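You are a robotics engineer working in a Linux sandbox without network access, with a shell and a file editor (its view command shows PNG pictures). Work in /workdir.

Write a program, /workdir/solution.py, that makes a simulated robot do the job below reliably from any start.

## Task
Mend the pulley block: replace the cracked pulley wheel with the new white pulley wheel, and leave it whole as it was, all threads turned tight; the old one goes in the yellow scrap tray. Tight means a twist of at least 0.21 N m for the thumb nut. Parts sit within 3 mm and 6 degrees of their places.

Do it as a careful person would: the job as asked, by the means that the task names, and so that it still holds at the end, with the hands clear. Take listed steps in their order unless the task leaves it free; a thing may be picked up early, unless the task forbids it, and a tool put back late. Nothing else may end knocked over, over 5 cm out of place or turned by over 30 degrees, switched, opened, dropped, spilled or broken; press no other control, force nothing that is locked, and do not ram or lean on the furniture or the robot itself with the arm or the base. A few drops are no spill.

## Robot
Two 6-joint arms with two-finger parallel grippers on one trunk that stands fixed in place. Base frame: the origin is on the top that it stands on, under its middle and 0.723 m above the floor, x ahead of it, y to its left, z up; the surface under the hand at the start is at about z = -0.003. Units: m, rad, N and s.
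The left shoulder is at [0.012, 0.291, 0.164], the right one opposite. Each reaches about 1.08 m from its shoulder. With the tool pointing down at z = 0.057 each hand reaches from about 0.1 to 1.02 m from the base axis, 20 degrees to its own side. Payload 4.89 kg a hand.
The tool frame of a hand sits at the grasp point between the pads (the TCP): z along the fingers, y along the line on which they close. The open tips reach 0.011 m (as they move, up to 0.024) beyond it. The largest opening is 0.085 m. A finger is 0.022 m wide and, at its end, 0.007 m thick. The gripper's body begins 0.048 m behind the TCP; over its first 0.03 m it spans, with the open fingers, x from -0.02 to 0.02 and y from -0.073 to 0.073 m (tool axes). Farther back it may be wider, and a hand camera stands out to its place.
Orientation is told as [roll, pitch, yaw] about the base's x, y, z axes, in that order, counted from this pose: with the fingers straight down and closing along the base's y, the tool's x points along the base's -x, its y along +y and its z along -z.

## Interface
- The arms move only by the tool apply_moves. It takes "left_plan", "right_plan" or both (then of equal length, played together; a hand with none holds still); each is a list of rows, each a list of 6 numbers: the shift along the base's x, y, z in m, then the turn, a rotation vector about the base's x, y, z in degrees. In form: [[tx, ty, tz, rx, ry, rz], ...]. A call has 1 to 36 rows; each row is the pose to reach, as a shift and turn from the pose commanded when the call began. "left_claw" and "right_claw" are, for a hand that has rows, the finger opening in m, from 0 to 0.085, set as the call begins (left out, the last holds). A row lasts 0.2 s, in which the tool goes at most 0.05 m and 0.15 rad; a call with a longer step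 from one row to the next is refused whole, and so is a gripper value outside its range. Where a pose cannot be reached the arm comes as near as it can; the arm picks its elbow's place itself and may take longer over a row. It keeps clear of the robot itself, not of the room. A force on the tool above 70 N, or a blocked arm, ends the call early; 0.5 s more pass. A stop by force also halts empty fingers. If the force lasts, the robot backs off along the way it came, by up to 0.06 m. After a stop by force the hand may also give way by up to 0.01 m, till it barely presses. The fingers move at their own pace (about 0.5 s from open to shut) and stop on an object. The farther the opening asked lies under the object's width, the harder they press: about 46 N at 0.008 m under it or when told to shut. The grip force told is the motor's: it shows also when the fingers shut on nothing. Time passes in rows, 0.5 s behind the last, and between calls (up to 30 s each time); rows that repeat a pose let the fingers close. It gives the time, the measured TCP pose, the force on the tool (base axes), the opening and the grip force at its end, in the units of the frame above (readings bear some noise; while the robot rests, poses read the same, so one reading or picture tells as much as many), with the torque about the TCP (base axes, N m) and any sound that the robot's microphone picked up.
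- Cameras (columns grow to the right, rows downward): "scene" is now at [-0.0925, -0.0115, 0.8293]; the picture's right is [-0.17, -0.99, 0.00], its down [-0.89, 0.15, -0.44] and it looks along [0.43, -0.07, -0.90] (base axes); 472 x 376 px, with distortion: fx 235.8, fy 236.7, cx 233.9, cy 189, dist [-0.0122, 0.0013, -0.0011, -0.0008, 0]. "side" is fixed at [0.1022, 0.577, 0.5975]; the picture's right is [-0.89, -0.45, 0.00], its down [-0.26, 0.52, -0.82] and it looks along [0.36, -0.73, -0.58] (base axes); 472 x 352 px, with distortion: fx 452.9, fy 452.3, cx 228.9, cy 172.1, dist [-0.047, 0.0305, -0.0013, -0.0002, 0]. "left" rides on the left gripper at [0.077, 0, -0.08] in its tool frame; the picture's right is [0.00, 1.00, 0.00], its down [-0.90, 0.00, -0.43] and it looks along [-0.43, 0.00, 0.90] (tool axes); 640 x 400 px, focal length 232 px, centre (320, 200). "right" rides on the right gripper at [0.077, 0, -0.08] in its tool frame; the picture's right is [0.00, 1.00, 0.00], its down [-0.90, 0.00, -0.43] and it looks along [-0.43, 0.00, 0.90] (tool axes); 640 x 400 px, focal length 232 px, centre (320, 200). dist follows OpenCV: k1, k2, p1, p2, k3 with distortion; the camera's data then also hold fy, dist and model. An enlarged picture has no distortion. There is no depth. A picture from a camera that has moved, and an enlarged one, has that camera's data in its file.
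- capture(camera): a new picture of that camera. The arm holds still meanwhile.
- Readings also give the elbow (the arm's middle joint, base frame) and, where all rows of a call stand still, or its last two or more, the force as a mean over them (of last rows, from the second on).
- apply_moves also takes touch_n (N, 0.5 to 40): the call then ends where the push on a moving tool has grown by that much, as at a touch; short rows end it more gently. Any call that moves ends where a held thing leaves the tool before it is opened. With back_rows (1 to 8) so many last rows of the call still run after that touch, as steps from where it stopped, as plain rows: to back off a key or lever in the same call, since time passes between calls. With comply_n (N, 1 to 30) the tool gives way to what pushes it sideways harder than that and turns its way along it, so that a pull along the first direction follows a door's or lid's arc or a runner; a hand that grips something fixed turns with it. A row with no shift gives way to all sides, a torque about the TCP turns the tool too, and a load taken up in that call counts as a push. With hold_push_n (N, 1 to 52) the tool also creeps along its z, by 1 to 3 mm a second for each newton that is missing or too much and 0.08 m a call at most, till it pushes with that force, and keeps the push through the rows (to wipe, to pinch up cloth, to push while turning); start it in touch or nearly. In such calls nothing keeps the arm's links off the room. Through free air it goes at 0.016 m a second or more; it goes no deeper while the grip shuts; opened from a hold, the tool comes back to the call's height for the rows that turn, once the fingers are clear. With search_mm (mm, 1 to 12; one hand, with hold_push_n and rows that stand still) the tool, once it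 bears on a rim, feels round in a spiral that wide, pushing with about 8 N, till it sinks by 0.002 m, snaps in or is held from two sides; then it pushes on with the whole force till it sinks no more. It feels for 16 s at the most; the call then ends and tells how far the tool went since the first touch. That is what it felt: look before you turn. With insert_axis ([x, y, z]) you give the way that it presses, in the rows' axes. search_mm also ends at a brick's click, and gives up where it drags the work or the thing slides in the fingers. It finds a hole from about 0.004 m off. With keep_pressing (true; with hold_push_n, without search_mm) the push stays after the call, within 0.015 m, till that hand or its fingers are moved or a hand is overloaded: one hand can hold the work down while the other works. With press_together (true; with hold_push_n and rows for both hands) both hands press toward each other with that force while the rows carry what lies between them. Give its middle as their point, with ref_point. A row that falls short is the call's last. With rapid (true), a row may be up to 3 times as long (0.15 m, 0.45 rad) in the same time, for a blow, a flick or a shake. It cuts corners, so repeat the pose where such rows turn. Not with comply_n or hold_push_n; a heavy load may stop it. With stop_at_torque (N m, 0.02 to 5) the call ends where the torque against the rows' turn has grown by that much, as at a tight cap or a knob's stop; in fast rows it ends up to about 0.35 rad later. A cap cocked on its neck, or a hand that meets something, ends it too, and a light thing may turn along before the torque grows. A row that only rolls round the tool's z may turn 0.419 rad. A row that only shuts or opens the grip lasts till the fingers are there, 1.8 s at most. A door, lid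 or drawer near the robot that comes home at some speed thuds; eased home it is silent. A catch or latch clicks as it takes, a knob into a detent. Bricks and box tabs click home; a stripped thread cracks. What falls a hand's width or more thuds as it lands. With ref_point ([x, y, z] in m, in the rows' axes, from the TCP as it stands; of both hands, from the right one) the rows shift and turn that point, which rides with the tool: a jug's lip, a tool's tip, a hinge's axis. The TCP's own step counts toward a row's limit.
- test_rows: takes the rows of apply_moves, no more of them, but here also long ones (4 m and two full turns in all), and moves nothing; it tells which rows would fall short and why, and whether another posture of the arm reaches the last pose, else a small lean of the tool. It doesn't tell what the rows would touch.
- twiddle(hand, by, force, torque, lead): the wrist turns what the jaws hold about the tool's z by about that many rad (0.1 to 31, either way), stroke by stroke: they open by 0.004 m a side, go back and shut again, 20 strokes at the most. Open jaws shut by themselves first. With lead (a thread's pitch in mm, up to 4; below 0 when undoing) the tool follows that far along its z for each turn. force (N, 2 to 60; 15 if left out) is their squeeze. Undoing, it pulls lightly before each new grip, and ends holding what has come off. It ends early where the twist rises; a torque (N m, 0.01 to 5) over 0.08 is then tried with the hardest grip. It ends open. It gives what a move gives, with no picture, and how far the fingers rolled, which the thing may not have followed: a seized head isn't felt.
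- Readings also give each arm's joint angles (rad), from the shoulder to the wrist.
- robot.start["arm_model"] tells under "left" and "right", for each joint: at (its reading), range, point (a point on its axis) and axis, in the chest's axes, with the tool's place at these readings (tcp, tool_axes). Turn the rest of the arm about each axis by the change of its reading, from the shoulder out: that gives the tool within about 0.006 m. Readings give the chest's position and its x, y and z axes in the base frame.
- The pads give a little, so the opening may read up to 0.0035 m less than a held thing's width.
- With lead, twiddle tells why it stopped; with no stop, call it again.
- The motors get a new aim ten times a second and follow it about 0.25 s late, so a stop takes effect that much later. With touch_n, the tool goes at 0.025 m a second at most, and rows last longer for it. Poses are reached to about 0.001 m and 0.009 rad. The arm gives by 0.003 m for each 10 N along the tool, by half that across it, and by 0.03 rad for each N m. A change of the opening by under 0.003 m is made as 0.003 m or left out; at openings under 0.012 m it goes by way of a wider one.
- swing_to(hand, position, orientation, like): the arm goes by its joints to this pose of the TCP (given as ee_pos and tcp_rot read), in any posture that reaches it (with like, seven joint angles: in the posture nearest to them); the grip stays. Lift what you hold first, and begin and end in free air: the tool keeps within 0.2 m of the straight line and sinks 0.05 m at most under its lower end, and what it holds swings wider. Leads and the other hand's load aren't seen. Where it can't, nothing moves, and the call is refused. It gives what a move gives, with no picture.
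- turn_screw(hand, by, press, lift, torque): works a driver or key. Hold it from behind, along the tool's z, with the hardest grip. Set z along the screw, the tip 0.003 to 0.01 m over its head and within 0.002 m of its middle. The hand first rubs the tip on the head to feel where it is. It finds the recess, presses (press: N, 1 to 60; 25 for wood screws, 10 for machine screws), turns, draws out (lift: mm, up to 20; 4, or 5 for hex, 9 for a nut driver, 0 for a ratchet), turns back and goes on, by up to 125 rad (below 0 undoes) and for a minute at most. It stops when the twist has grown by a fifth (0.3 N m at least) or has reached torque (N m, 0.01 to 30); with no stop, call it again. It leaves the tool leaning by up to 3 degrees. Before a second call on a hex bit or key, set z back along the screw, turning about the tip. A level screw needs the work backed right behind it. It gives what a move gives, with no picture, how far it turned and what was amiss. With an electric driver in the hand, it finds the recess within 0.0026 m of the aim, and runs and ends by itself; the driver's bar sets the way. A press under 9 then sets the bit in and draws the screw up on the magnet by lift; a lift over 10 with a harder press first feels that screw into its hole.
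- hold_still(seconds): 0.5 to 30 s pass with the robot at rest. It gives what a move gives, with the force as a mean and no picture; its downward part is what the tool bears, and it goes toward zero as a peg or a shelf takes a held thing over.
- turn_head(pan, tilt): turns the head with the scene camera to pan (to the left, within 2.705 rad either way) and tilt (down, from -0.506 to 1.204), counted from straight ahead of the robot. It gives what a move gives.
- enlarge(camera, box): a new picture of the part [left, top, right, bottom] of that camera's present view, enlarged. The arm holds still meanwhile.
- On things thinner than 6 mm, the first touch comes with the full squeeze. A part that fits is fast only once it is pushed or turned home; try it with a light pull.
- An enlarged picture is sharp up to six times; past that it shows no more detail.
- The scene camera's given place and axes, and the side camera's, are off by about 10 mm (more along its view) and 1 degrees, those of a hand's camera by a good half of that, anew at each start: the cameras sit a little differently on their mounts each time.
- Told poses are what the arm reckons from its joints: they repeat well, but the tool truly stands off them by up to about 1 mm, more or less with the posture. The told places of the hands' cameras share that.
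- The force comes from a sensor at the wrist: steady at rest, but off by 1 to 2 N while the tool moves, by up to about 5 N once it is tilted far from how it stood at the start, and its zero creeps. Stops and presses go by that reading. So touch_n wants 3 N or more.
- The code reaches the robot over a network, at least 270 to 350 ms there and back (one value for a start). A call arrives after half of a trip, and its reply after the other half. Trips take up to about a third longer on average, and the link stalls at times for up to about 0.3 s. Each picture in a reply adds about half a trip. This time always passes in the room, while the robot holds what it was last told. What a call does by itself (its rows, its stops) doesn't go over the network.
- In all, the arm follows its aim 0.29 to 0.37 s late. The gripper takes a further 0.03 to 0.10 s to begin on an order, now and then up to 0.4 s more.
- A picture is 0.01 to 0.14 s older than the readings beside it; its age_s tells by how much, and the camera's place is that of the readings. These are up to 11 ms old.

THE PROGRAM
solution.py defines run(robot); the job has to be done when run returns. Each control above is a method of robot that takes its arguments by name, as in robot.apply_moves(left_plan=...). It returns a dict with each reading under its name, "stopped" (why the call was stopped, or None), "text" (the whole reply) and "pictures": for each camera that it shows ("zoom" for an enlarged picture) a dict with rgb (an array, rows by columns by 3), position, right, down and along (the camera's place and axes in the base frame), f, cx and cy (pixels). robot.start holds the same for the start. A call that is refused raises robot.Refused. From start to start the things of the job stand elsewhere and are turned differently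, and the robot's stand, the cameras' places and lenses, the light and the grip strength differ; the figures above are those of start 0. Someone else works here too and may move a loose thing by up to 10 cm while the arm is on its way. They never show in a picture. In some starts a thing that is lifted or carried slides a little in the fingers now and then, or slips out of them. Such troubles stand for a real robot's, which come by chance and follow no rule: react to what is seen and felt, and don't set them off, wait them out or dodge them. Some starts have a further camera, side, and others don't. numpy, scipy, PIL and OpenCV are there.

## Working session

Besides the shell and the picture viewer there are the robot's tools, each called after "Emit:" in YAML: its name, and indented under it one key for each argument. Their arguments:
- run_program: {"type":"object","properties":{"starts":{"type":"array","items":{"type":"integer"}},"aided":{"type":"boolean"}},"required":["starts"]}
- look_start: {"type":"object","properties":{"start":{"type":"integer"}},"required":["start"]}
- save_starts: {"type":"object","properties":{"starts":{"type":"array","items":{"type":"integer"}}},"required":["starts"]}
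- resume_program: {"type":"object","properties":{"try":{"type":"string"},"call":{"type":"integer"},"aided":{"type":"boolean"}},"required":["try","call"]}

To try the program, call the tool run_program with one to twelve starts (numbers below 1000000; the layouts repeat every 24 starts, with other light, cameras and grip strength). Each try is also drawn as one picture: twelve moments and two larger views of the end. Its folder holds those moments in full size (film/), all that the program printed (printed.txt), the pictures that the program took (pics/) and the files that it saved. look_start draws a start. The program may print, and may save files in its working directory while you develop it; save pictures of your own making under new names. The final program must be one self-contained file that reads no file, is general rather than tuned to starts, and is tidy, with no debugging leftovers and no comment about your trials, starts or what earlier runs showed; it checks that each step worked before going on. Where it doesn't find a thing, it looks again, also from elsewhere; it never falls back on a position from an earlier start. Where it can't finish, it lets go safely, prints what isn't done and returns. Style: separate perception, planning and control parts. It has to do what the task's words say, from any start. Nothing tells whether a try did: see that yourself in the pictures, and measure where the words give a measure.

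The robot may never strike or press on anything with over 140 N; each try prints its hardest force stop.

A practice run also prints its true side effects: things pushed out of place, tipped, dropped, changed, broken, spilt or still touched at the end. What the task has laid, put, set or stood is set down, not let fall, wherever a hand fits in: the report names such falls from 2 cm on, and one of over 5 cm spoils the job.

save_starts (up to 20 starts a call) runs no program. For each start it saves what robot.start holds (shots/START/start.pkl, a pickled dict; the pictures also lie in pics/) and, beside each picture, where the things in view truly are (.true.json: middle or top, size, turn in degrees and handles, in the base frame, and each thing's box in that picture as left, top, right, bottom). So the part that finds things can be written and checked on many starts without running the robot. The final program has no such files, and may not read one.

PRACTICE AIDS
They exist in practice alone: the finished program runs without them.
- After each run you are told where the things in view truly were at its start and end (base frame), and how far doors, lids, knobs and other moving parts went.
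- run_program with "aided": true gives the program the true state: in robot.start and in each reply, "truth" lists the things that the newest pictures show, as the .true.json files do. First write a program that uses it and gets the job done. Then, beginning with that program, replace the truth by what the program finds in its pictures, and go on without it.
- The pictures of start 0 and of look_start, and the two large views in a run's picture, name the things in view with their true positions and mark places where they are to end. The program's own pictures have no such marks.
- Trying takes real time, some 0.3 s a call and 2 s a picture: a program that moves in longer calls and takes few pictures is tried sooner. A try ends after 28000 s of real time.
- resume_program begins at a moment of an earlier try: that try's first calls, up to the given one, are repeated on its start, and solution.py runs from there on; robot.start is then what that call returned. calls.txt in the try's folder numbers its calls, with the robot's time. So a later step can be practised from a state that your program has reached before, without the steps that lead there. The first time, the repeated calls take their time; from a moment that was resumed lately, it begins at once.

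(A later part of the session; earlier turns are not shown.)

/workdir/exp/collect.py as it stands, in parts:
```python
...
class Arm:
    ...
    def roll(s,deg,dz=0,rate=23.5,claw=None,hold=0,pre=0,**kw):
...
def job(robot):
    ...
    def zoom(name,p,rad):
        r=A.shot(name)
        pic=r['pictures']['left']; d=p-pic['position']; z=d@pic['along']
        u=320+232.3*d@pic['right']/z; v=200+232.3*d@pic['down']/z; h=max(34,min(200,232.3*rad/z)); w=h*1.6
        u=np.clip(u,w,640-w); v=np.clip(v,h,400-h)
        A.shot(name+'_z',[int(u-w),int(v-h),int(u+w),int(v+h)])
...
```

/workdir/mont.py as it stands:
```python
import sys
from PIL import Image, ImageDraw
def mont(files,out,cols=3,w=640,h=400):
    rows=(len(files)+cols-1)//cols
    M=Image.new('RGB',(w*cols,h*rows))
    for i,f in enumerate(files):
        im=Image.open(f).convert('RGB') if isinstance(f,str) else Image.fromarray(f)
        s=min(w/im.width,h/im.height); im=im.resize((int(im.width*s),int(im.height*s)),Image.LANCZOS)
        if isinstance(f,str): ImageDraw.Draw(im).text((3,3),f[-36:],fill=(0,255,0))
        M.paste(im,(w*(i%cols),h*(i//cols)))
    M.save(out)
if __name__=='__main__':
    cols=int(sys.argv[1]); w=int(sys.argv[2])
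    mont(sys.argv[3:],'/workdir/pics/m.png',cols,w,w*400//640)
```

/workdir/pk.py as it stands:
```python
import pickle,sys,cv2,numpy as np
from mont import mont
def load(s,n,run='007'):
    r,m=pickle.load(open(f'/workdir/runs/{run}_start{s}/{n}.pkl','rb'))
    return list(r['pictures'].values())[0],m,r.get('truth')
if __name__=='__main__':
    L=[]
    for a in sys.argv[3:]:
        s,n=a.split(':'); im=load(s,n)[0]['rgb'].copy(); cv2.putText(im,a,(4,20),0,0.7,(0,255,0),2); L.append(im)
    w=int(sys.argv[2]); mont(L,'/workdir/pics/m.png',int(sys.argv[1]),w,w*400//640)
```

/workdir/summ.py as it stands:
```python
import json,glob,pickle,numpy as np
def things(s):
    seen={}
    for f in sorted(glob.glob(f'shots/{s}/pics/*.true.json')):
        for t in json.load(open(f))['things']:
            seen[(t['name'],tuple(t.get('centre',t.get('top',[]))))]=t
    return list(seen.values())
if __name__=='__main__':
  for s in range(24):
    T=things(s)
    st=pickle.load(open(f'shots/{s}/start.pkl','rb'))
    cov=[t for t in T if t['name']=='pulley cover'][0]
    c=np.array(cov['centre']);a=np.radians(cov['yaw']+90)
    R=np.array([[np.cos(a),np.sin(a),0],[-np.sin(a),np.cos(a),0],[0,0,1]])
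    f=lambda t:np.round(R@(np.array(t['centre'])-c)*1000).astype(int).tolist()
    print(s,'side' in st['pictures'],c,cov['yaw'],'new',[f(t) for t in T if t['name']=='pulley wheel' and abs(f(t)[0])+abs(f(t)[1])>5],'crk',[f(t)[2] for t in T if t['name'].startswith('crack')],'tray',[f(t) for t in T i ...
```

```bash
cd /workdir; grep -n "roll 180" runs/009_start9/log.txt | head -1 | cut -d: -f1 | { read n; sed -n "$((n-5)),$((n+50))p" runs/009_start9/log.txt; } | grep -v "^grip 0.036\|roll 270\|0.01[45]\] " | cut -c1-140 | head -32; sed -i "s/r,m=pickle.load(open(f'\/workdir\/runs\/{run}_start{s}\/{n}.pkl','rb'))/import glob; r,m=pickle.load(open(glob.glob(f'\/workdir\/runs\/00[79]_start{s}\/{n}.pkl')[0],'rb'))/" pk.py; python3 pk.py 4 480 2:scenez 2:cal1_z 13:cal1_z 4:cal3_z 2:bare 13:bare 13:cover_down_z 17:cover_on 9:cover_held 9:cover_held2 2:cover_held2 13:over2
```

```text
 go [0.2873 0.1338 0.1069] 454.1 [0.2873, 0.1341, 0.107] [0.0, 0.004, -1.648] F [-0.6, -0.3, -0.4] M [0.04, -0.08, 0.02] w 0.028 39.1 | []
 go [0.2873 0.1338 0.0889] 456.5 [0.2873, 0.1341, 0.0965] [0.002, 0.004, -1.648] F [-0.6, -0.1, -0.2] M [0.03, -0.07, 0.02] w 0.028 38.6 | [
   T pulley cover [0.283, 0.072, 0.058] -94.0 0 [0.053, 0.063]
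   T thumb nut [0.287, 0.134, 0.079] -4.0 0 [0.07, 0.087]
roll 180 459.5 [0.2873, 0.134, 0.0959] [0.004, -0.006, 1.489] F [-0.5, -0.8, -1.2] M [0.12, -0.06, 0.01] w 0.028 43.5 | []
roll -270 462.8 [0.287, 0.1346, 0.0951] [0.002, -0.002, 3.074] F [0.2, 0.2, -3.9] M [0.0, -0.02, 0.05] w 0.0275 41.8 | []
   T thumb nut [0.287, 0.135, 0.079] 95.0 0 [0.07, 0.087]
grip 0.022 469.9 [0.2872, 0.1343, 0.0957] [0.0, -0.009, 1.5] F [-0.3, -0.5, -1.0] M [0.09, -0.01, 0.03] w 0.0275 27.3 | []
roll -270 473.2 [0.2869, 0.1343, 0.0947] [-0.001, 0.003, 3.072] F [0.0, -0.2, -0.9] M [0.06, 0.01, 0.04] w 0.0275 26.8 | []
   T thumb nut [0.287, 0.135, 0.078] -174.0 0 [0.069, 0.086]
grip 0.022 479.7 [0.2871, 0.1344, 0.0945] [0.002, -0.005, 1.495] F [-0.1, -0.3, -0.5] M [0.04, 0.0, 0.02] w 0.0272 30.3 | []
roll -270 483.1 [0.2871, 0.1342, 0.0935] [-0.002, 0.003, 3.068] F [-0.3, -0.3, -0.5] M [0.06, -0.02, 0.05] w 0.0272 30.1 | []
   T thumb nut [0.287, 0.135, 0.077] -83.0 0 [0.068, 0.085]
grip 0.022 490.2 [0.2873, 0.1344, 0.094] [0.0, -0.005, 1.496] F [-0.2, -0.5, -0.7] M [0.09, 0.02, 0.01] w 0.0272 26.7 | []
roll -270 494.0 [0.2871, 0.1343, 0.0925] [-0.002, 0.004, 3.072] F [-0.1, 0.1, -0.8] M [0.05, 0.05, 0.05] w 0.0272 26.8 | []
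grip 0.022 500.0 [0.2873, 0.1343, 0.0926] [0.003, -0.005, 1.498] F [0.2, -0.3, -1.1] M [0.03, 0.04, -0.01] w 0.0272 26.4 | []
roll -270 504.5 [0.287, 0.1344, 0.0916] [-0.002, -0.003, 3.07] F [-0.3, -0.2, -1.0] M [0.06, 0.0, 0.04] w 0.0267 25.4 | []
grip 0.022 510.5 [0.2874, 0.1339, 0.0921] [0.004, -0.004, 1.497] F [0.0, -0.2, -1.3] M [0.05, 0.03, -0.01] w 0.0267 27.3 | []
roll -270 514.3 [0.2874, 0.134, 0.0909] [0.0, 0.003, 3.072] F [0.8, -0.9, -1.0] M [0.04, 0.02, 0.04] w 0.026 24.6 | []
grip 0.022 521.2 [0.2871, 0.1342, 0.0907] [0.0, -0.005, 1.496] F [0.1, -0.5, -1.1] M [0.04, 0.16, 0.0] w 0.026 22.4 | []
roll -270 525.3 [0.2871, 0.1346, 0.0898] [0.002, 0.002, 3.07] F [0.2, -0.4, -1.0] M [0.09, 0.03, 0.05] w 0.026 22.9 | []
grip 0.022 532.2 [0.2872, 0.1341, 0.0905] [0.0, -0.004, 1.496] F [-0.1, -0.5, -0.9] M [0.07, 0.04, 0.02] w 0.026 23.1 | []
roll -270 535.6 [0.2873, 0.1335, 0.0896] [0.0, 0.002, 3.072] F [-0.7, -0.3, -1.4] M [-0.12, 0.0, 0.04] w 0.0255 22.4 | []
grip 0.022 541.7 [0.2871, 0.1339, 0.0891] [0.002, -0.007, 1.496] F [-0.3, -0.3, -1.0] M [0.07, -0.02, 0.03] w 0.0255 22.3 | []
roll -270 545.2 [0.2873, 0.1339, 0.0883] [0.001, 0.003, -2.233] F [0.1, -0.6, -1.1] M [0.04, 0.01, -0.18] w 0.0255 22.1 | ['stopped in row 1
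 go [0.2873 0.1339 0.0883] 549.7 [0.2873, 0.1339, 0.0881] [0.003, 0.002, -0.841] F [-0.1, -0.7, -1.1] M [0.11, 0.0, 0.02] w 0.036 0.0 | []
twiddle 562.2 [0.2876, 0.134, 0.0879] [0.002, 0.002, -1.016] F [0.3, -0.3, -0.6] M [0.04, 0.06, 0.02] w 0.0408 0.0 | ['fingers rolled: 0.0',
   T thumb nut [0.288, 0.134, 0.071] 148.0 0 [0.063, 0.08]
grip 0.04 563.8 [0.2876, 0.134, 0.0879] [0.002, 0.002, -1.016] F [0.2, -0.4, -0.9] M [0.07, 0.05, 0.03] w 0.0408 0.0 | []
 go [0.2873 0.1338 0.1309] 565.3 [0.2874, 0.134, 0.131] [0.002, 0.002, -1.016] F [0.1, -0.4, -1.2] M [0.06, 0.03, 0.02] w 0.0408 0.0 | []
 go [0.2873 0.1338 0.1309] 567.5 [0.2874, 0.134, 0.1307] [0.0, 0.002, -1.642] F [0.2, -0.3, -1.2] M [0.04, 0.03, 0.02] w 0.0848 0.1 | []
 go [0.37   0.0258 0.1259] 570.4 [0.3703, 0.0253, 0.1257] [0.0, 0.002, -1.641] F [-0.4, -0.2, -0.9] M [0.02, -0.05, 0.02] w 0.0848 0.0 | []
```

View /workdir/pics/m.png

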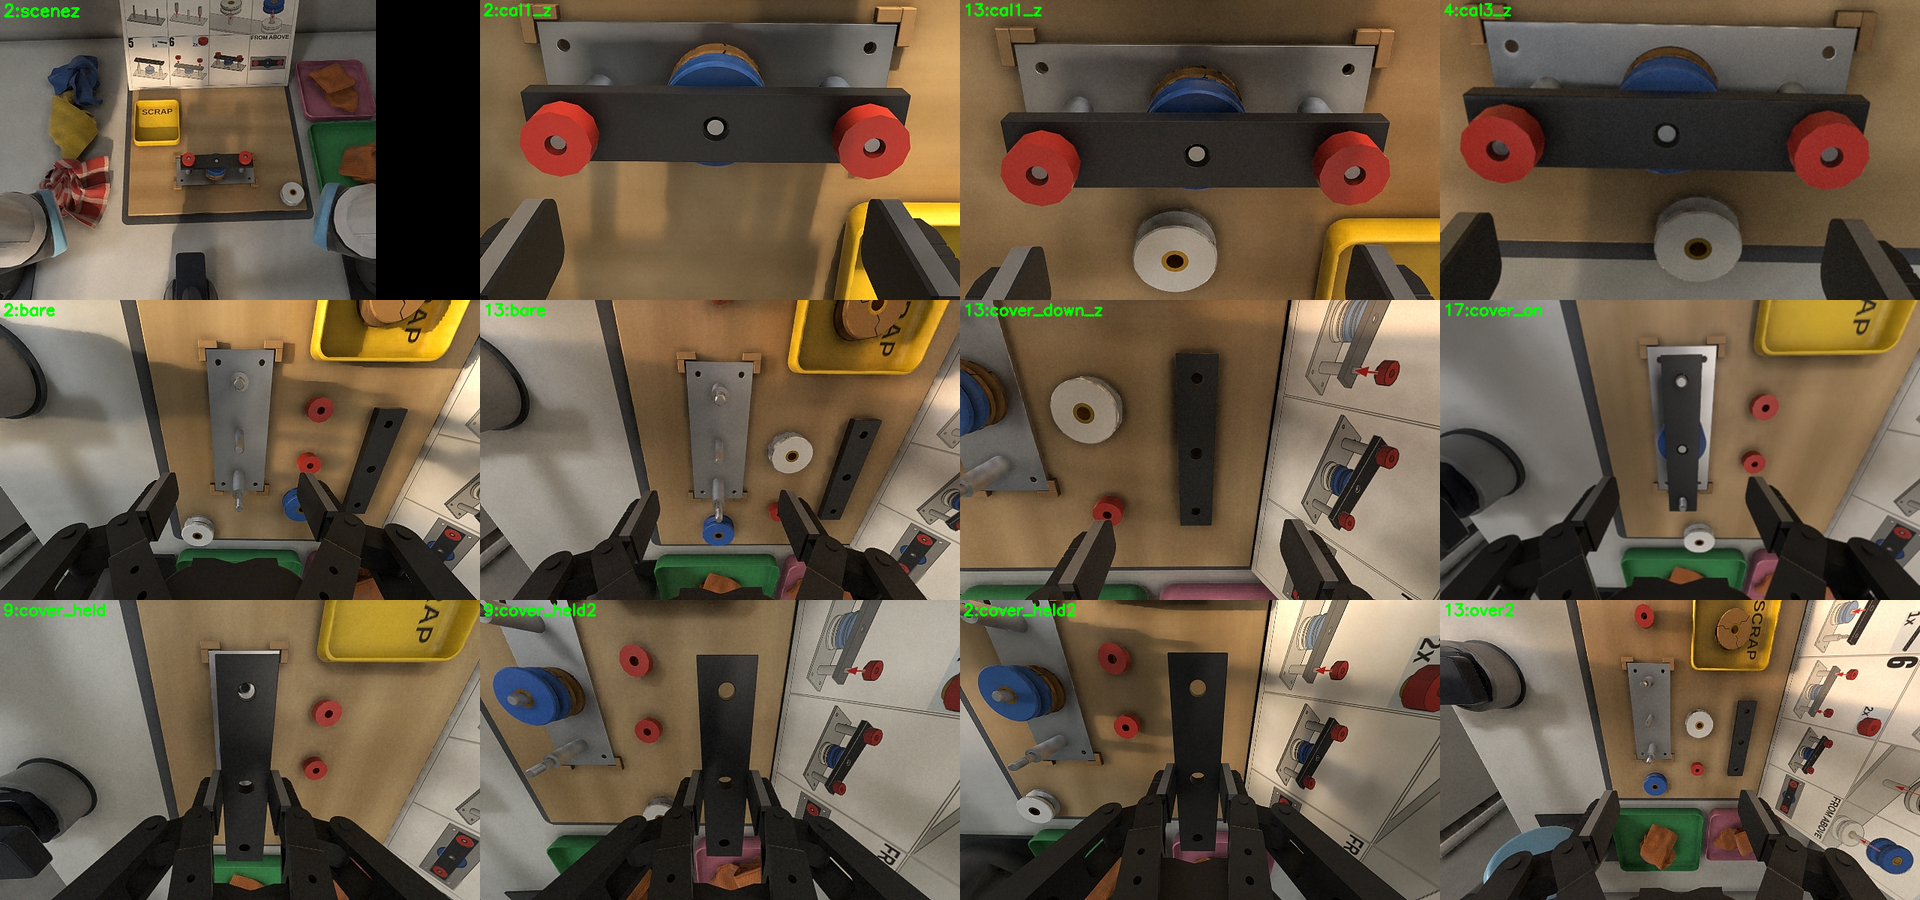

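```bash
cd /workdir; mkdir -p src; cat > src/a_head.py <<'E'
"""Mend the pulley block: take it apart, swap the cracked wheel, and build it up again.

One hand does the work and finds everything with its own camera, which it first
calibrates on the block.  The file has four parts: perception, planning, control
and the job that ties them together.

Frames: a part has its origin in the middle of its underside, z up and x along its
length.  A hand has its origin at the TCP, z pointing up the fingers, y along the
closing line, and its camera on the -x side.  Units are m, rad and N.
"""
from collections import namedtuple

import cv2
import numpy as np
from scipy.spatial.transform import Rotation

# ======================================================================================
# Geometry of the parts and of the hand
# ======================================================================================

PLATE_SIZE = (0.180, 0.070, 0.005)
PLATE_HOLE, PLATE_HOLE_AT = 0.003, (0.080, 0.025)
COVER_SIZE = (0.160, 0.032, 0.010)
COVER_STUD_HOLE, COVER_AXLE_HOLE = 0.0048, 0.0055
NUT_RADIUS, NUT_BORE, NUT_HEIGHT = 0.0137, 0.0043, 0.017
WHEEL_RADIUS, WHEEL_BUSH, WHEEL_BORE, WHEEL_HEIGHT = 0.025, 0.0083, 0.0053, 0.020
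TRAY_SIZE, TRAY_FLOOR = (0.110, 0.120, 0.025), 0.004
STUD_AT, STUD_TOP, AXLE_TOP = 0.062, 0.071, 0.056
LOWER_SEAT, UPPER_SEAT, COVER_SEAT, NUT_SEAT = 0.005, 0.025, 0.047, 0.057
THREAD_PITCH, THREAD_LENGTH = 0.00125, 0.0078

UP = np.array([0.0, 0.0, 1.0])
OPEN = 0.085


def tip_reach(opening):
    """How far the fingertips stand beyond the TCP at this opening."""
    return float(np.interp(opening, [0.0, 0.028, 0.04, 0.05, 0.06, 0.07, 0.085],
                           [0.0242, 0.0239, 0.0229, 0.0213, 0.0191, 0.0166, 0.0112]))


def wrapped(angle, period=2 * np.pi):
    return (angle + period / 2) % period - period / 2


def turn_matrix(rotation_vector):
    return cv2.Rodrigues(np.asarray(rotation_vector, float))[0]


class Pose:
    """A rigid placement: position p and rotation matrix R."""

    def __init__(self, p=(0, 0, 0), R=None):
        self.p = np.array(p, float)
        self.R = np.eye(3) if R is None else R

    @staticmethod
    def level(p, yaw=0.0):
        return Pose(p, turn_matrix(yaw * UP))

    def __matmul__(self, other):
        return Pose(self.p + self.R @ other.p, self.R @ other.R)

    def __call__(self, points):
        return np.asarray(points, float) @ self.R.T + self.p

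    def inverse(self):
        return Pose(-self.R.T @ self.p, self.R.T)

    def nudged(self, step):
        """Shifted by step[:3] and turned about its own origin by step[3:], in outer axes."""
        return Pose(self.p + step[:3], turn_matrix(step[3:]) @ self.R)

    def raised(self, by):
        return Pose(self.p + by * UP, self.R)

    def at_height(self, z):
        return self.raised(z - self.p[2])

    @property
    def yaw(self):
        return float(np.arctan2(self.R[1, 0] - self.R[0, 1], self.R[0, 0] + self.R[1, 1]))

    @property
    def tilt(self):
        return float(np.arccos(np.clip(self.R[2, 2], -1, 1)))


def apart(a, b):
    """Distance between two poses as seen from above."""
    return float(np.linalg.norm((a.p - b.p)[:2]))


E
cat > src/b_fit.py <<'E'
# ======================================================================================
# Perception: pictures
# ======================================================================================

def camera_pose(picture):
    axes = np.column_stack([picture["right"], picture["down"], picture["along"]])
    return Pose(picture["position"], Rotation.from_matrix(axes).as_matrix())


class View:
    """A picture without distortion, the place it was taken from, and which pixels count."""

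    def __init__(self, picture, correction=None, balance=1.0):
        self.told = camera_pose(picture)
        self.pose = self.told @ (correction or Pose())
        self.f = float(picture["f"])
        self.centre = np.array([picture["cx"], picture["cy"]], float) - 0.5
        self.rgb = cv2.GaussianBlur((picture["rgb"] * balance).astype(np.float32), (0, 0), 0.7)
        self.usable = np.ones(self.rgb.shape[:2], np.float32)
        self.hand = None
        self._blurred = {1: self.rgb}

    def depth(self, points):
        return np.maximum((points - self.pose.p) @ self.pose.R[:, 2], 1e-3)

    def project(self, points):
        local = (points - self.pose.p) @ self.pose.R
        return self.centre + self.f * local[..., :2] / np.maximum(local[..., 2:], 1e-3)

    def on_level(self, pixels, z):
        """Where the rays through these pixels meet the level plane at height z."""
        slope = (np.asarray(pixels, float) - self.centre) / self.f
        rays = slope @ self.pose.R[:, :2].T + self.pose.R[:, 2]
        return self.pose.p + rays * (z - self.pose.p[2]) / np.minimum(rays[..., 2:], -0.05)

    def blurred(self, stride):
        if stride not in self._blurred:
            self._blurred[stride] = cv2.GaussianBlur(self.rgb, (0, 0), 0.6 * stride)
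        return self._blurred[stride]

    def sees(self, points):
        return sample(self.usable, self.project(points)) > 0.99

    def colours(self, points):
        return sample(self.rgb, self.project(points))

    def hide(self, points):
        """Leave out whatever lies behind the convex body with these corners."""
        pixels = np.clip(self.project(points), -5000, 5000).astype(np.int32)
        cv2.fillConvexPoly(self.usable, cv2.convexHull(pixels), 0.0)


def sample(image, pixels):
    """Values of an image at an array of pixel positions; zero outside it."""
    grid = np.asarray(pixels, np.float32)
    if grid.size == 0:
        return np.zeros(grid.shape[:-1] + image.shape[2:], np.float32)
    flat = grid.reshape(-1, grid.shape[-2], 2) if grid.ndim > 1 else grid.reshape(1, 1, 2)
    values = cv2.remap(image, np.clip(flat, -9, 9000), None, cv2.INTER_LINEAR)
    return values.reshape(grid.shape[:-1] + image.shape[2:])


# ======================================================================================
# Perception: edge models of the parts
# ======================================================================================

# An edge is a row of points with their tangents, a point on its inner side, and a cue:
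# the mix of red, green and blue that the inner side has more of (None for any contrast).
Edge = namedtuple("Edge", "points tangents inside cue")
DARKER = (-0.33, -0.33, -0.33)
REDDER = (1.0, -0.7, -0.3)
YELLOWER = (0.2, 0.8, -1.0)
GREYER = (-1.0, 0.0, 1.0)
DARKER_AND_GREYER = (-1.0, -0.3, 0.5)


def ring(radius, z=0.0, count=32, at=(0.0, 0.0)):
    angles = np.linspace(0, 2 * np.pi, count, endpoint=False)
    return np.column_stack([at[0] + radius * np.cos(angles), at[1] + radius * np.sin(angles),
                            np.full(count, z)])


def rectangle(size, z=0.0):
    return np.array([[x * size[0] / 2, y * size[1] / 2, z]
                     for x, y in ((1, 1), (-1, 1), (-1, -1), (1, -1))])


def box_corners(xs, ys, zs):
    return np.array([[x, y, z] for x in xs for y in ys for z in zs], float)


def circle_edge(radius, z, cue, count=32, at=(0.0, 0.0)):
    points, middle = ring(radius, z, count, at), np.array([at[0], at[1], z])
    return Edge(points, np.cross(UP, points - middle) / radius, middle, cue)


def prism_outline(base, height, eye, cue, spacing, uprights=True):
    """The outline of an upright convex prism as it is seen from the eye."""
    ahead = np.roll(base, -1, axis=0)
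    facing = np.sum((eye - base) * np.cross(ahead - base, UP), axis=1) > 0
    top, foot = facing != (eye[2] > height), facing != (eye[2] < 0)
    corner = (facing != np.roll(facing, 1)) & uprights
    starts = np.vstack([base[top] + height * UP, base[foot], base[corner]])
    spans = np.vstack([ahead[top] + height * UP, ahead[foot], base[corner] + height * UP]) - starts
    lengths = np.linalg.norm(spans, axis=1)
    counts = np.maximum(1, np.round(lengths / spacing)).astype(int)
    which = np.repeat(np.arange(len(counts)), counts)
    shares = np.concatenate([(np.arange(count) + 0.5) / count for count in counts])
    return Edge(starts[which] + spans[which] * shares[:, None], (spans / lengths[:, None])[which],
                height / 2 * UP, cue)


def facing_ends(eye, height):
    """Heights of those flat ends of a part that the eye looks onto, not just along."""
    margin = 0.3 * np.linalg.norm(eye)
    return [z for z, lead in ((height, eye[2] - height), (0.0, -eye[2])) if lead > margin]


def nut_edges(eye):
    return [prism_outline(ring(NUT_RADIUS, count=60), NUT_HEIGHT, eye, REDDER, 0.003)] + [
        circle_edge(NUT_BORE, z, None, 24) for z in facing_ends(eye, NUT_HEIGHT)]


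def wheel_edges(eye):
    edges = [prism_outline(ring(WHEEL_RADIUS, count=72), WHEEL_HEIGHT, eye, None, 0.003, False)]
    for z in facing_ends(eye, WHEEL_HEIGHT):
        edges += [circle_edge(WHEEL_BUSH, z, YELLOWER), circle_edge(WHEEL_BORE, z, None, 16)]
    return edges


def cover_edges(eye):
    edges = [prism_outline(rectangle(COVER_SIZE), COVER_SIZE[2], eye, DARKER_AND_GREYER, 0.0025)]
    for z in facing_ends(eye, COVER_SIZE[2]):
        edges += [circle_edge(radius, z, None, 20, (x, 0.0)) for x, radius in (
            (-STUD_AT, COVER_STUD_HOLE), (0.0, COVER_AXLE_HOLE), (STUD_AT, COVER_STUD_HOLE))]
    return edges


def plate_edges(eye):
    holes = rectangle(2 * np.array(PLATE_HOLE_AT))
    return [prism_outline(rectangle(PLATE_SIZE), PLATE_SIZE[2], eye, GREYER, 0.003)] + [
        circle_edge(PLATE_HOLE, PLATE_SIZE[2], DARKER, 16, hole[:2]) for hole in holes]


# ======================================================================================
# Perception: fitting the models to pictures
# ======================================================================================

Match = namedtuple("Match", "points normals pixels contrast scale share")
Fit = namedtuple("Fit", "pose score share")
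SLIDE, SLIDE_TURN, SHIFT, SHIFT_TURN = (0, 1), (0, 1, 5), (0, 1, 2), (0, 1, 2, 5)
SHIFT_LEAN, ANY_WAY = (0, 1, 2, 3, 4), (0, 1, 2, 3, 4, 5)
SEARCH_WIDTHS = (0.003, 0.002, 0.0012, 0.0008, 0.0008)
LEAST_CONTRAST = 0.05


def match_edges(view, model, pose, width):
    """For each visible point of the model, find the clearest edge within width of it."""
    edges = model(pose.inverse()(view.pose.p))
    points = np.vstack([edge.points for edge in edges])
    tangents = np.vstack([edge.tangents for edge in edges])
    insides = np.vstack([np.tile(edge.inside, (len(edge.points), 1)) for edge in edges])
    cues = np.vstack([np.tile(edge.cue or (0, 0, 0), (len(edge.points), 1)) for edge in edges])

    pixels = view.project(pose(points))
    along = view.project(pose(points + 1e-4 * tangents)) - pixels
    normals = along[:, ::-1] * (1, -1) / (np.linalg.norm(along, axis=1, keepdims=True) + 1e-12)
    inward = np.sum(normals * (pixels - view.project(pose(insides))), axis=1) < 0
    normals[inward] *= -1

    scale = view.f / np.maximum(view.depth(pose(points)), 0.04)
    reach = max(2.5, width * float(np.median(scale)))
    stride = max(1, int(reach / 7))
    count = int(np.ceil(reach / stride))
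    offsets = np.arange(-count - 2, count + 3) * stride
    lines = pixels[:, None] + offsets[:, None] * normals[:, None]
    seen = sample(view.usable, lines).min(axis=1) > 0.99
    profiles = sample(view.blurred(stride), lines)
    profiles /= profiles.mean(axis=1, keepdims=True) + 10.0
    steps = profiles[:, :-2] - profiles[:, 2:]
    response = np.where(cues.any(axis=1)[:, None], np.einsum("nkc,nc->nk", steps, cues),
                        np.linalg.norm(steps, axis=2) / np.sqrt(3))

    before, middle, after = response[:, :-2], response[:, 1:-1], response[:, 2:]
    peaks = np.where((middle >= before) & (middle >= after), np.maximum(middle, 0), 0)
    best = np.argmax(peaks * (1 - 0.5 * (offsets[2:-2] / offsets[-3]) ** 2), axis=1)
    at = np.arange(len(points)), best
    bend = np.minimum(before[at] - 2 * middle[at] + after[at], -1e-6)
    offset = offsets[2:-2][best] + stride * np.clip((before[at] - after[at]) / (2 * bend), -1, 1)
    found = pixels + offset[:, None] * normals
    return Match(points[seen], normals[seen], found[seen], peaks[at][seen], scale[seen],
                 float(seen.mean()))


def misfits(view, pose, match):
    """How far each model point lies from its edge, in m at the part."""
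    gaps = view.project(pose(match.points)) - match.pixels
    return np.sum(gaps * match.normals, axis=1) / match.scale


def robust_step(misfit_of, count, matches, width):
    """The change of count parameters that best removes the misfits, ignoring stray edges."""
    misfit = misfit_of(np.zeros(count))
    slopes = np.column_stack([(misfit_of(1e-5 * unit) - misfit) / 1e-5 for unit in np.eye(count)])
    contrast = np.concatenate([match.contrast for match in matches])
    trust = np.clip(contrast / (3 * LEAST_CONTRAST), 0, 1) ** 2
    spread = np.maximum(0.35 * width, 0.7 / np.concatenate([match.scale for match in matches]))
    step, weights = np.zeros(count), trust
    for _ in range(6):
        normal = slopes.T @ (slopes * weights[:, None]) + 1e-5 * np.eye(count)
        step = -np.linalg.solve(normal, slopes.T @ (weights * misfit))
        weights = trust / (1 + ((misfit + slopes @ step) / spread) ** 2) ** 2
    return step


def spread_over(freedoms, values):
    step = np.zeros(6)
    step[list(freedoms)] = values
    return step


def rate(views, model, pose):
    """The share of the model's visible points that lie on an edge, and the share visible."""
    hits, shares = [], []
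    for view in views:
        match = match_edges(view, model, pose, 0.001)
        near = np.abs(misfits(view, pose, match)) < np.maximum(0.0005, 0.9 / match.scale)
        hits.append(near & (match.contrast > LEAST_CONTRAST))
        shares.append(match.share)
    hits = np.concatenate(hits)
    return Fit(pose, float(hits.mean()) if len(hits) >= 20 else 0.0, max(shares))


def fit(views, model, pose, freedoms, widths=SEARCH_WIDTHS, frame=None):
    """Move a model onto the edges in the views, in the given freedoms of the given frame."""
    frame = frame or Pose()
    local = frame.inverse() @ pose
    for width in widths:
        matches = [match_edges(view, model, frame @ local, width) for view in views]
        if sum(np.count_nonzero(match.contrast > LEAST_CONTRAST) for match in matches) < 15:
            return Fit(frame @ local, 0.0, max(match.share for match in matches))

        def misfit_of(values):
            moved = frame @ local.nudged(spread_over(freedoms, values))
            return np.concatenate([misfits(view, moved, match)
                                   for view, match in zip(views, matches)])

        step = spread_over(freedoms, robust_step(misfit_of, len(freedoms), matches, width))
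        excess = max(1.0, np.linalg.norm(step[:3]) / 0.008, np.linalg.norm(step[3:]) / 0.2)
        local = local.nudged(step / excess)
    return rate(views, model, frame @ local)


def nut_seats(block):
    return [block @ Pose((side * STUD_AT, 0, NUT_SEAT)) for side in (-1, 1)]


def calibrate(views, blocks):
    """Find how the camera truly sits on its mount from views of the whole block.

    blocks holds where each view, uncorrected, shows the block.  Returns the correction
    of the camera's pose, the block's pose, and the median misfit that is left.
    """
    def members(block):
        return [(nut_edges, seat) for seat in nut_seats(block)] + [(plate_edges, block)]

    sightings = []
    for view, seen in zip(views, blocks):
        for index, (model, pose) in enumerate(members(seen)):
            freedoms = SHIFT_TURN if model is plate_edges else SHIFT
            found = fit([view], model, pose, freedoms, (0.005,) + SEARCH_WIDTHS)
            if found.score > 0.3:
                sightings.append((view, index, match_edges(view, model, found.pose, 0.0008)))
    correction, block = Pose(), blocks[0]
    if len(sightings) < 2 * len(views):
        return correction, block, np.inf
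    across_hand = np.linalg.svd(views[0].told.R[2:])[2][1:]

    def changed(values):
        return (correction.nudged(np.r_[values[:2] @ across_hand, values[2:5]]),
                block.nudged(spread_over(SHIFT_TURN, values[5:])))

    def misfit_of(values):
        mount, placed = changed(values)
        for view in views:
            view.pose = view.told @ mount
        poses = [pose for _, pose in members(placed)]
        return np.concatenate([misfits(view, poses[index], match)
                               for view, index, match in sightings])

    matches = [match for _, _, match in sightings]
    for width in (0.1, 0.02, 0.004, 0.0015, 0.001):
        correction, block = changed(robust_step(misfit_of, 9, matches, width))
    clear = np.concatenate([match.contrast for match in matches]) > LEAST_CONTRAST
    return correction, block, float(np.median(np.abs(misfit_of(np.zeros(9)))[clear]))


E
cat > t_col.py <<'E'
import glob,numpy as np
exec(open('src/a_head.py').read()+open('src/b_fit.py').read())
from pk import load
from summ import things
S=[1,2,4,5,6,8,9,11,13,14,16,17,20,23]
def true_block(s):
    c=[t for t in things(s) if t['name']=='pulley cover'][0]
    return Pose.level(np.array(c['centre'])-[0,0,0.052],np.radians(c['yaw']))
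def ab(c):
    c=np.log(c+6); return np.array([c[...,0]-c[...,1],c[...,1]-c[...,2],c.mean(-1)])
if __name__=='__main__':
  for nm in ('over','scenez'):
    rows={}
    for s in S:
        pic,m,tr=load(s,nm); v=View(pic); B=true_block(s)
        grey=np.median(v.rgb.reshape(-1,3),axis=0)
        l=np.log(v.rgb+6); 
        def col(p): 
            q=B(ring(0.002,p[2],8,p[:2])); return ab(np.median(v.colours(q),axis=0))
        d={'wood':col((0.02,0.16,0)),'table':col((-0.05,-0.14,-0.009)),'tray':col((-0.135,0.11,0.004)),'cover':col((0.03,0,0.057))}
        a=l[...,0]-l[...,1]; u=v.project(B((-0.062,0,0.074))).astype(int); w=np.s_[u[1]-20:u[1]+20,u[0]-20:u[0]+20]; k=a[w]>np.percentile(a[w],93); d['nut']=ab(np.median(v.rgb[w][k],axis=0))
        d['median']=np.array([np.median(a),np.median(l[...,1]-l[...,2]),np.median(l)])
        for k,x in d.items(): rows.setdefault(k,[]).append(x)
    for k,x in rows.items(): x=np.array(x); print(nm,k,np.round(x.min(0),2),np.round(np.median(x,0),2),np.round(x.max(0),2), 'rel table',np.round((x-rows['table']).min(0),2),np.round((x-rows['table']).max(0),2))
E
python3 t_col.py
```

```text
over wood [0.15 0.31 4.4 ] [0.22 0.36 4.55] [0.27 0.44 4.82] rel table [ 0.16  0.25 -0.53] [0.21 0.33 0.  ]
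over table [-0.03  0.04  4.55] [0.05 0.08 4.73] [0.09 0.16 5.  ] rel table [0. 0. 0.] [0. 0. 0.]
over tray [0.17 0.88 4.38] [0.23 0.98 4.56] [0.3  1.12 4.82] rel table [ 0.15  0.83 -0.44] [0.24 0.97 0.03]
over cover [-0.03  0.01  3.58] [0.05 0.04 3.81] [0.1  0.13 4.05] rel table [-0.03 -0.1  -1.27] [ 0.05 -0.02 -0.74]
over nut [0.85 0.08 4.06] [0.95 0.13 4.28] [1.12 0.21 4.45] rel table [ 0.84  0.03 -0.69] [ 1.05  0.11 -0.25]
over median [-0.01  0.04  4.32] [0.06 0.1  4.54] [0.1  0.16 4.71] rel table [-0.01 -0.01 -0.43] [ 0.03  0.04 -0.09]
scenez wood [0.14 0.29 4.46] [0.21 0.36 4.65] [0.43 0.48 4.82] rel table [ 0.15  0.24 -0.32] [ 0.21  0.34 -0.03]
scenez table [-0.01  0.02  4.61] [0.04 0.07 4.86] [0.27 0.2  5.06] rel table [0. 0. 0.] [0. 0. 0.]
scenez tray [0.18 1.01 4.3 ] [0.23 1.12 4.46] [0.45 1.45 4.79] rel table [ 0.17  0.95 -0.48] [ 0.24  1.38 -0.22]
scenez cover [ 0.01 -0.02  3.66] [0.07 0.07 3.96] [0.45 0.34 4.61] rel table [-0.   -0.05 -1.18] [ 0.35  0.22 -0.29]
scenez nut [0.72 0.07 4.1 ] [0.89 0.15 4.28] [1.08 0.29 4.56] rel table [ 0.69  0.04 -0.75] [ 1.04  0.14 -0.3 ]
scenez median [-0.    0.02  4.56] [0.04 0.08 4.73] [0.27 0.21 4.91] rel table [-0.01 -0.01 -0.27] [0.03 0.03 0.13]
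```

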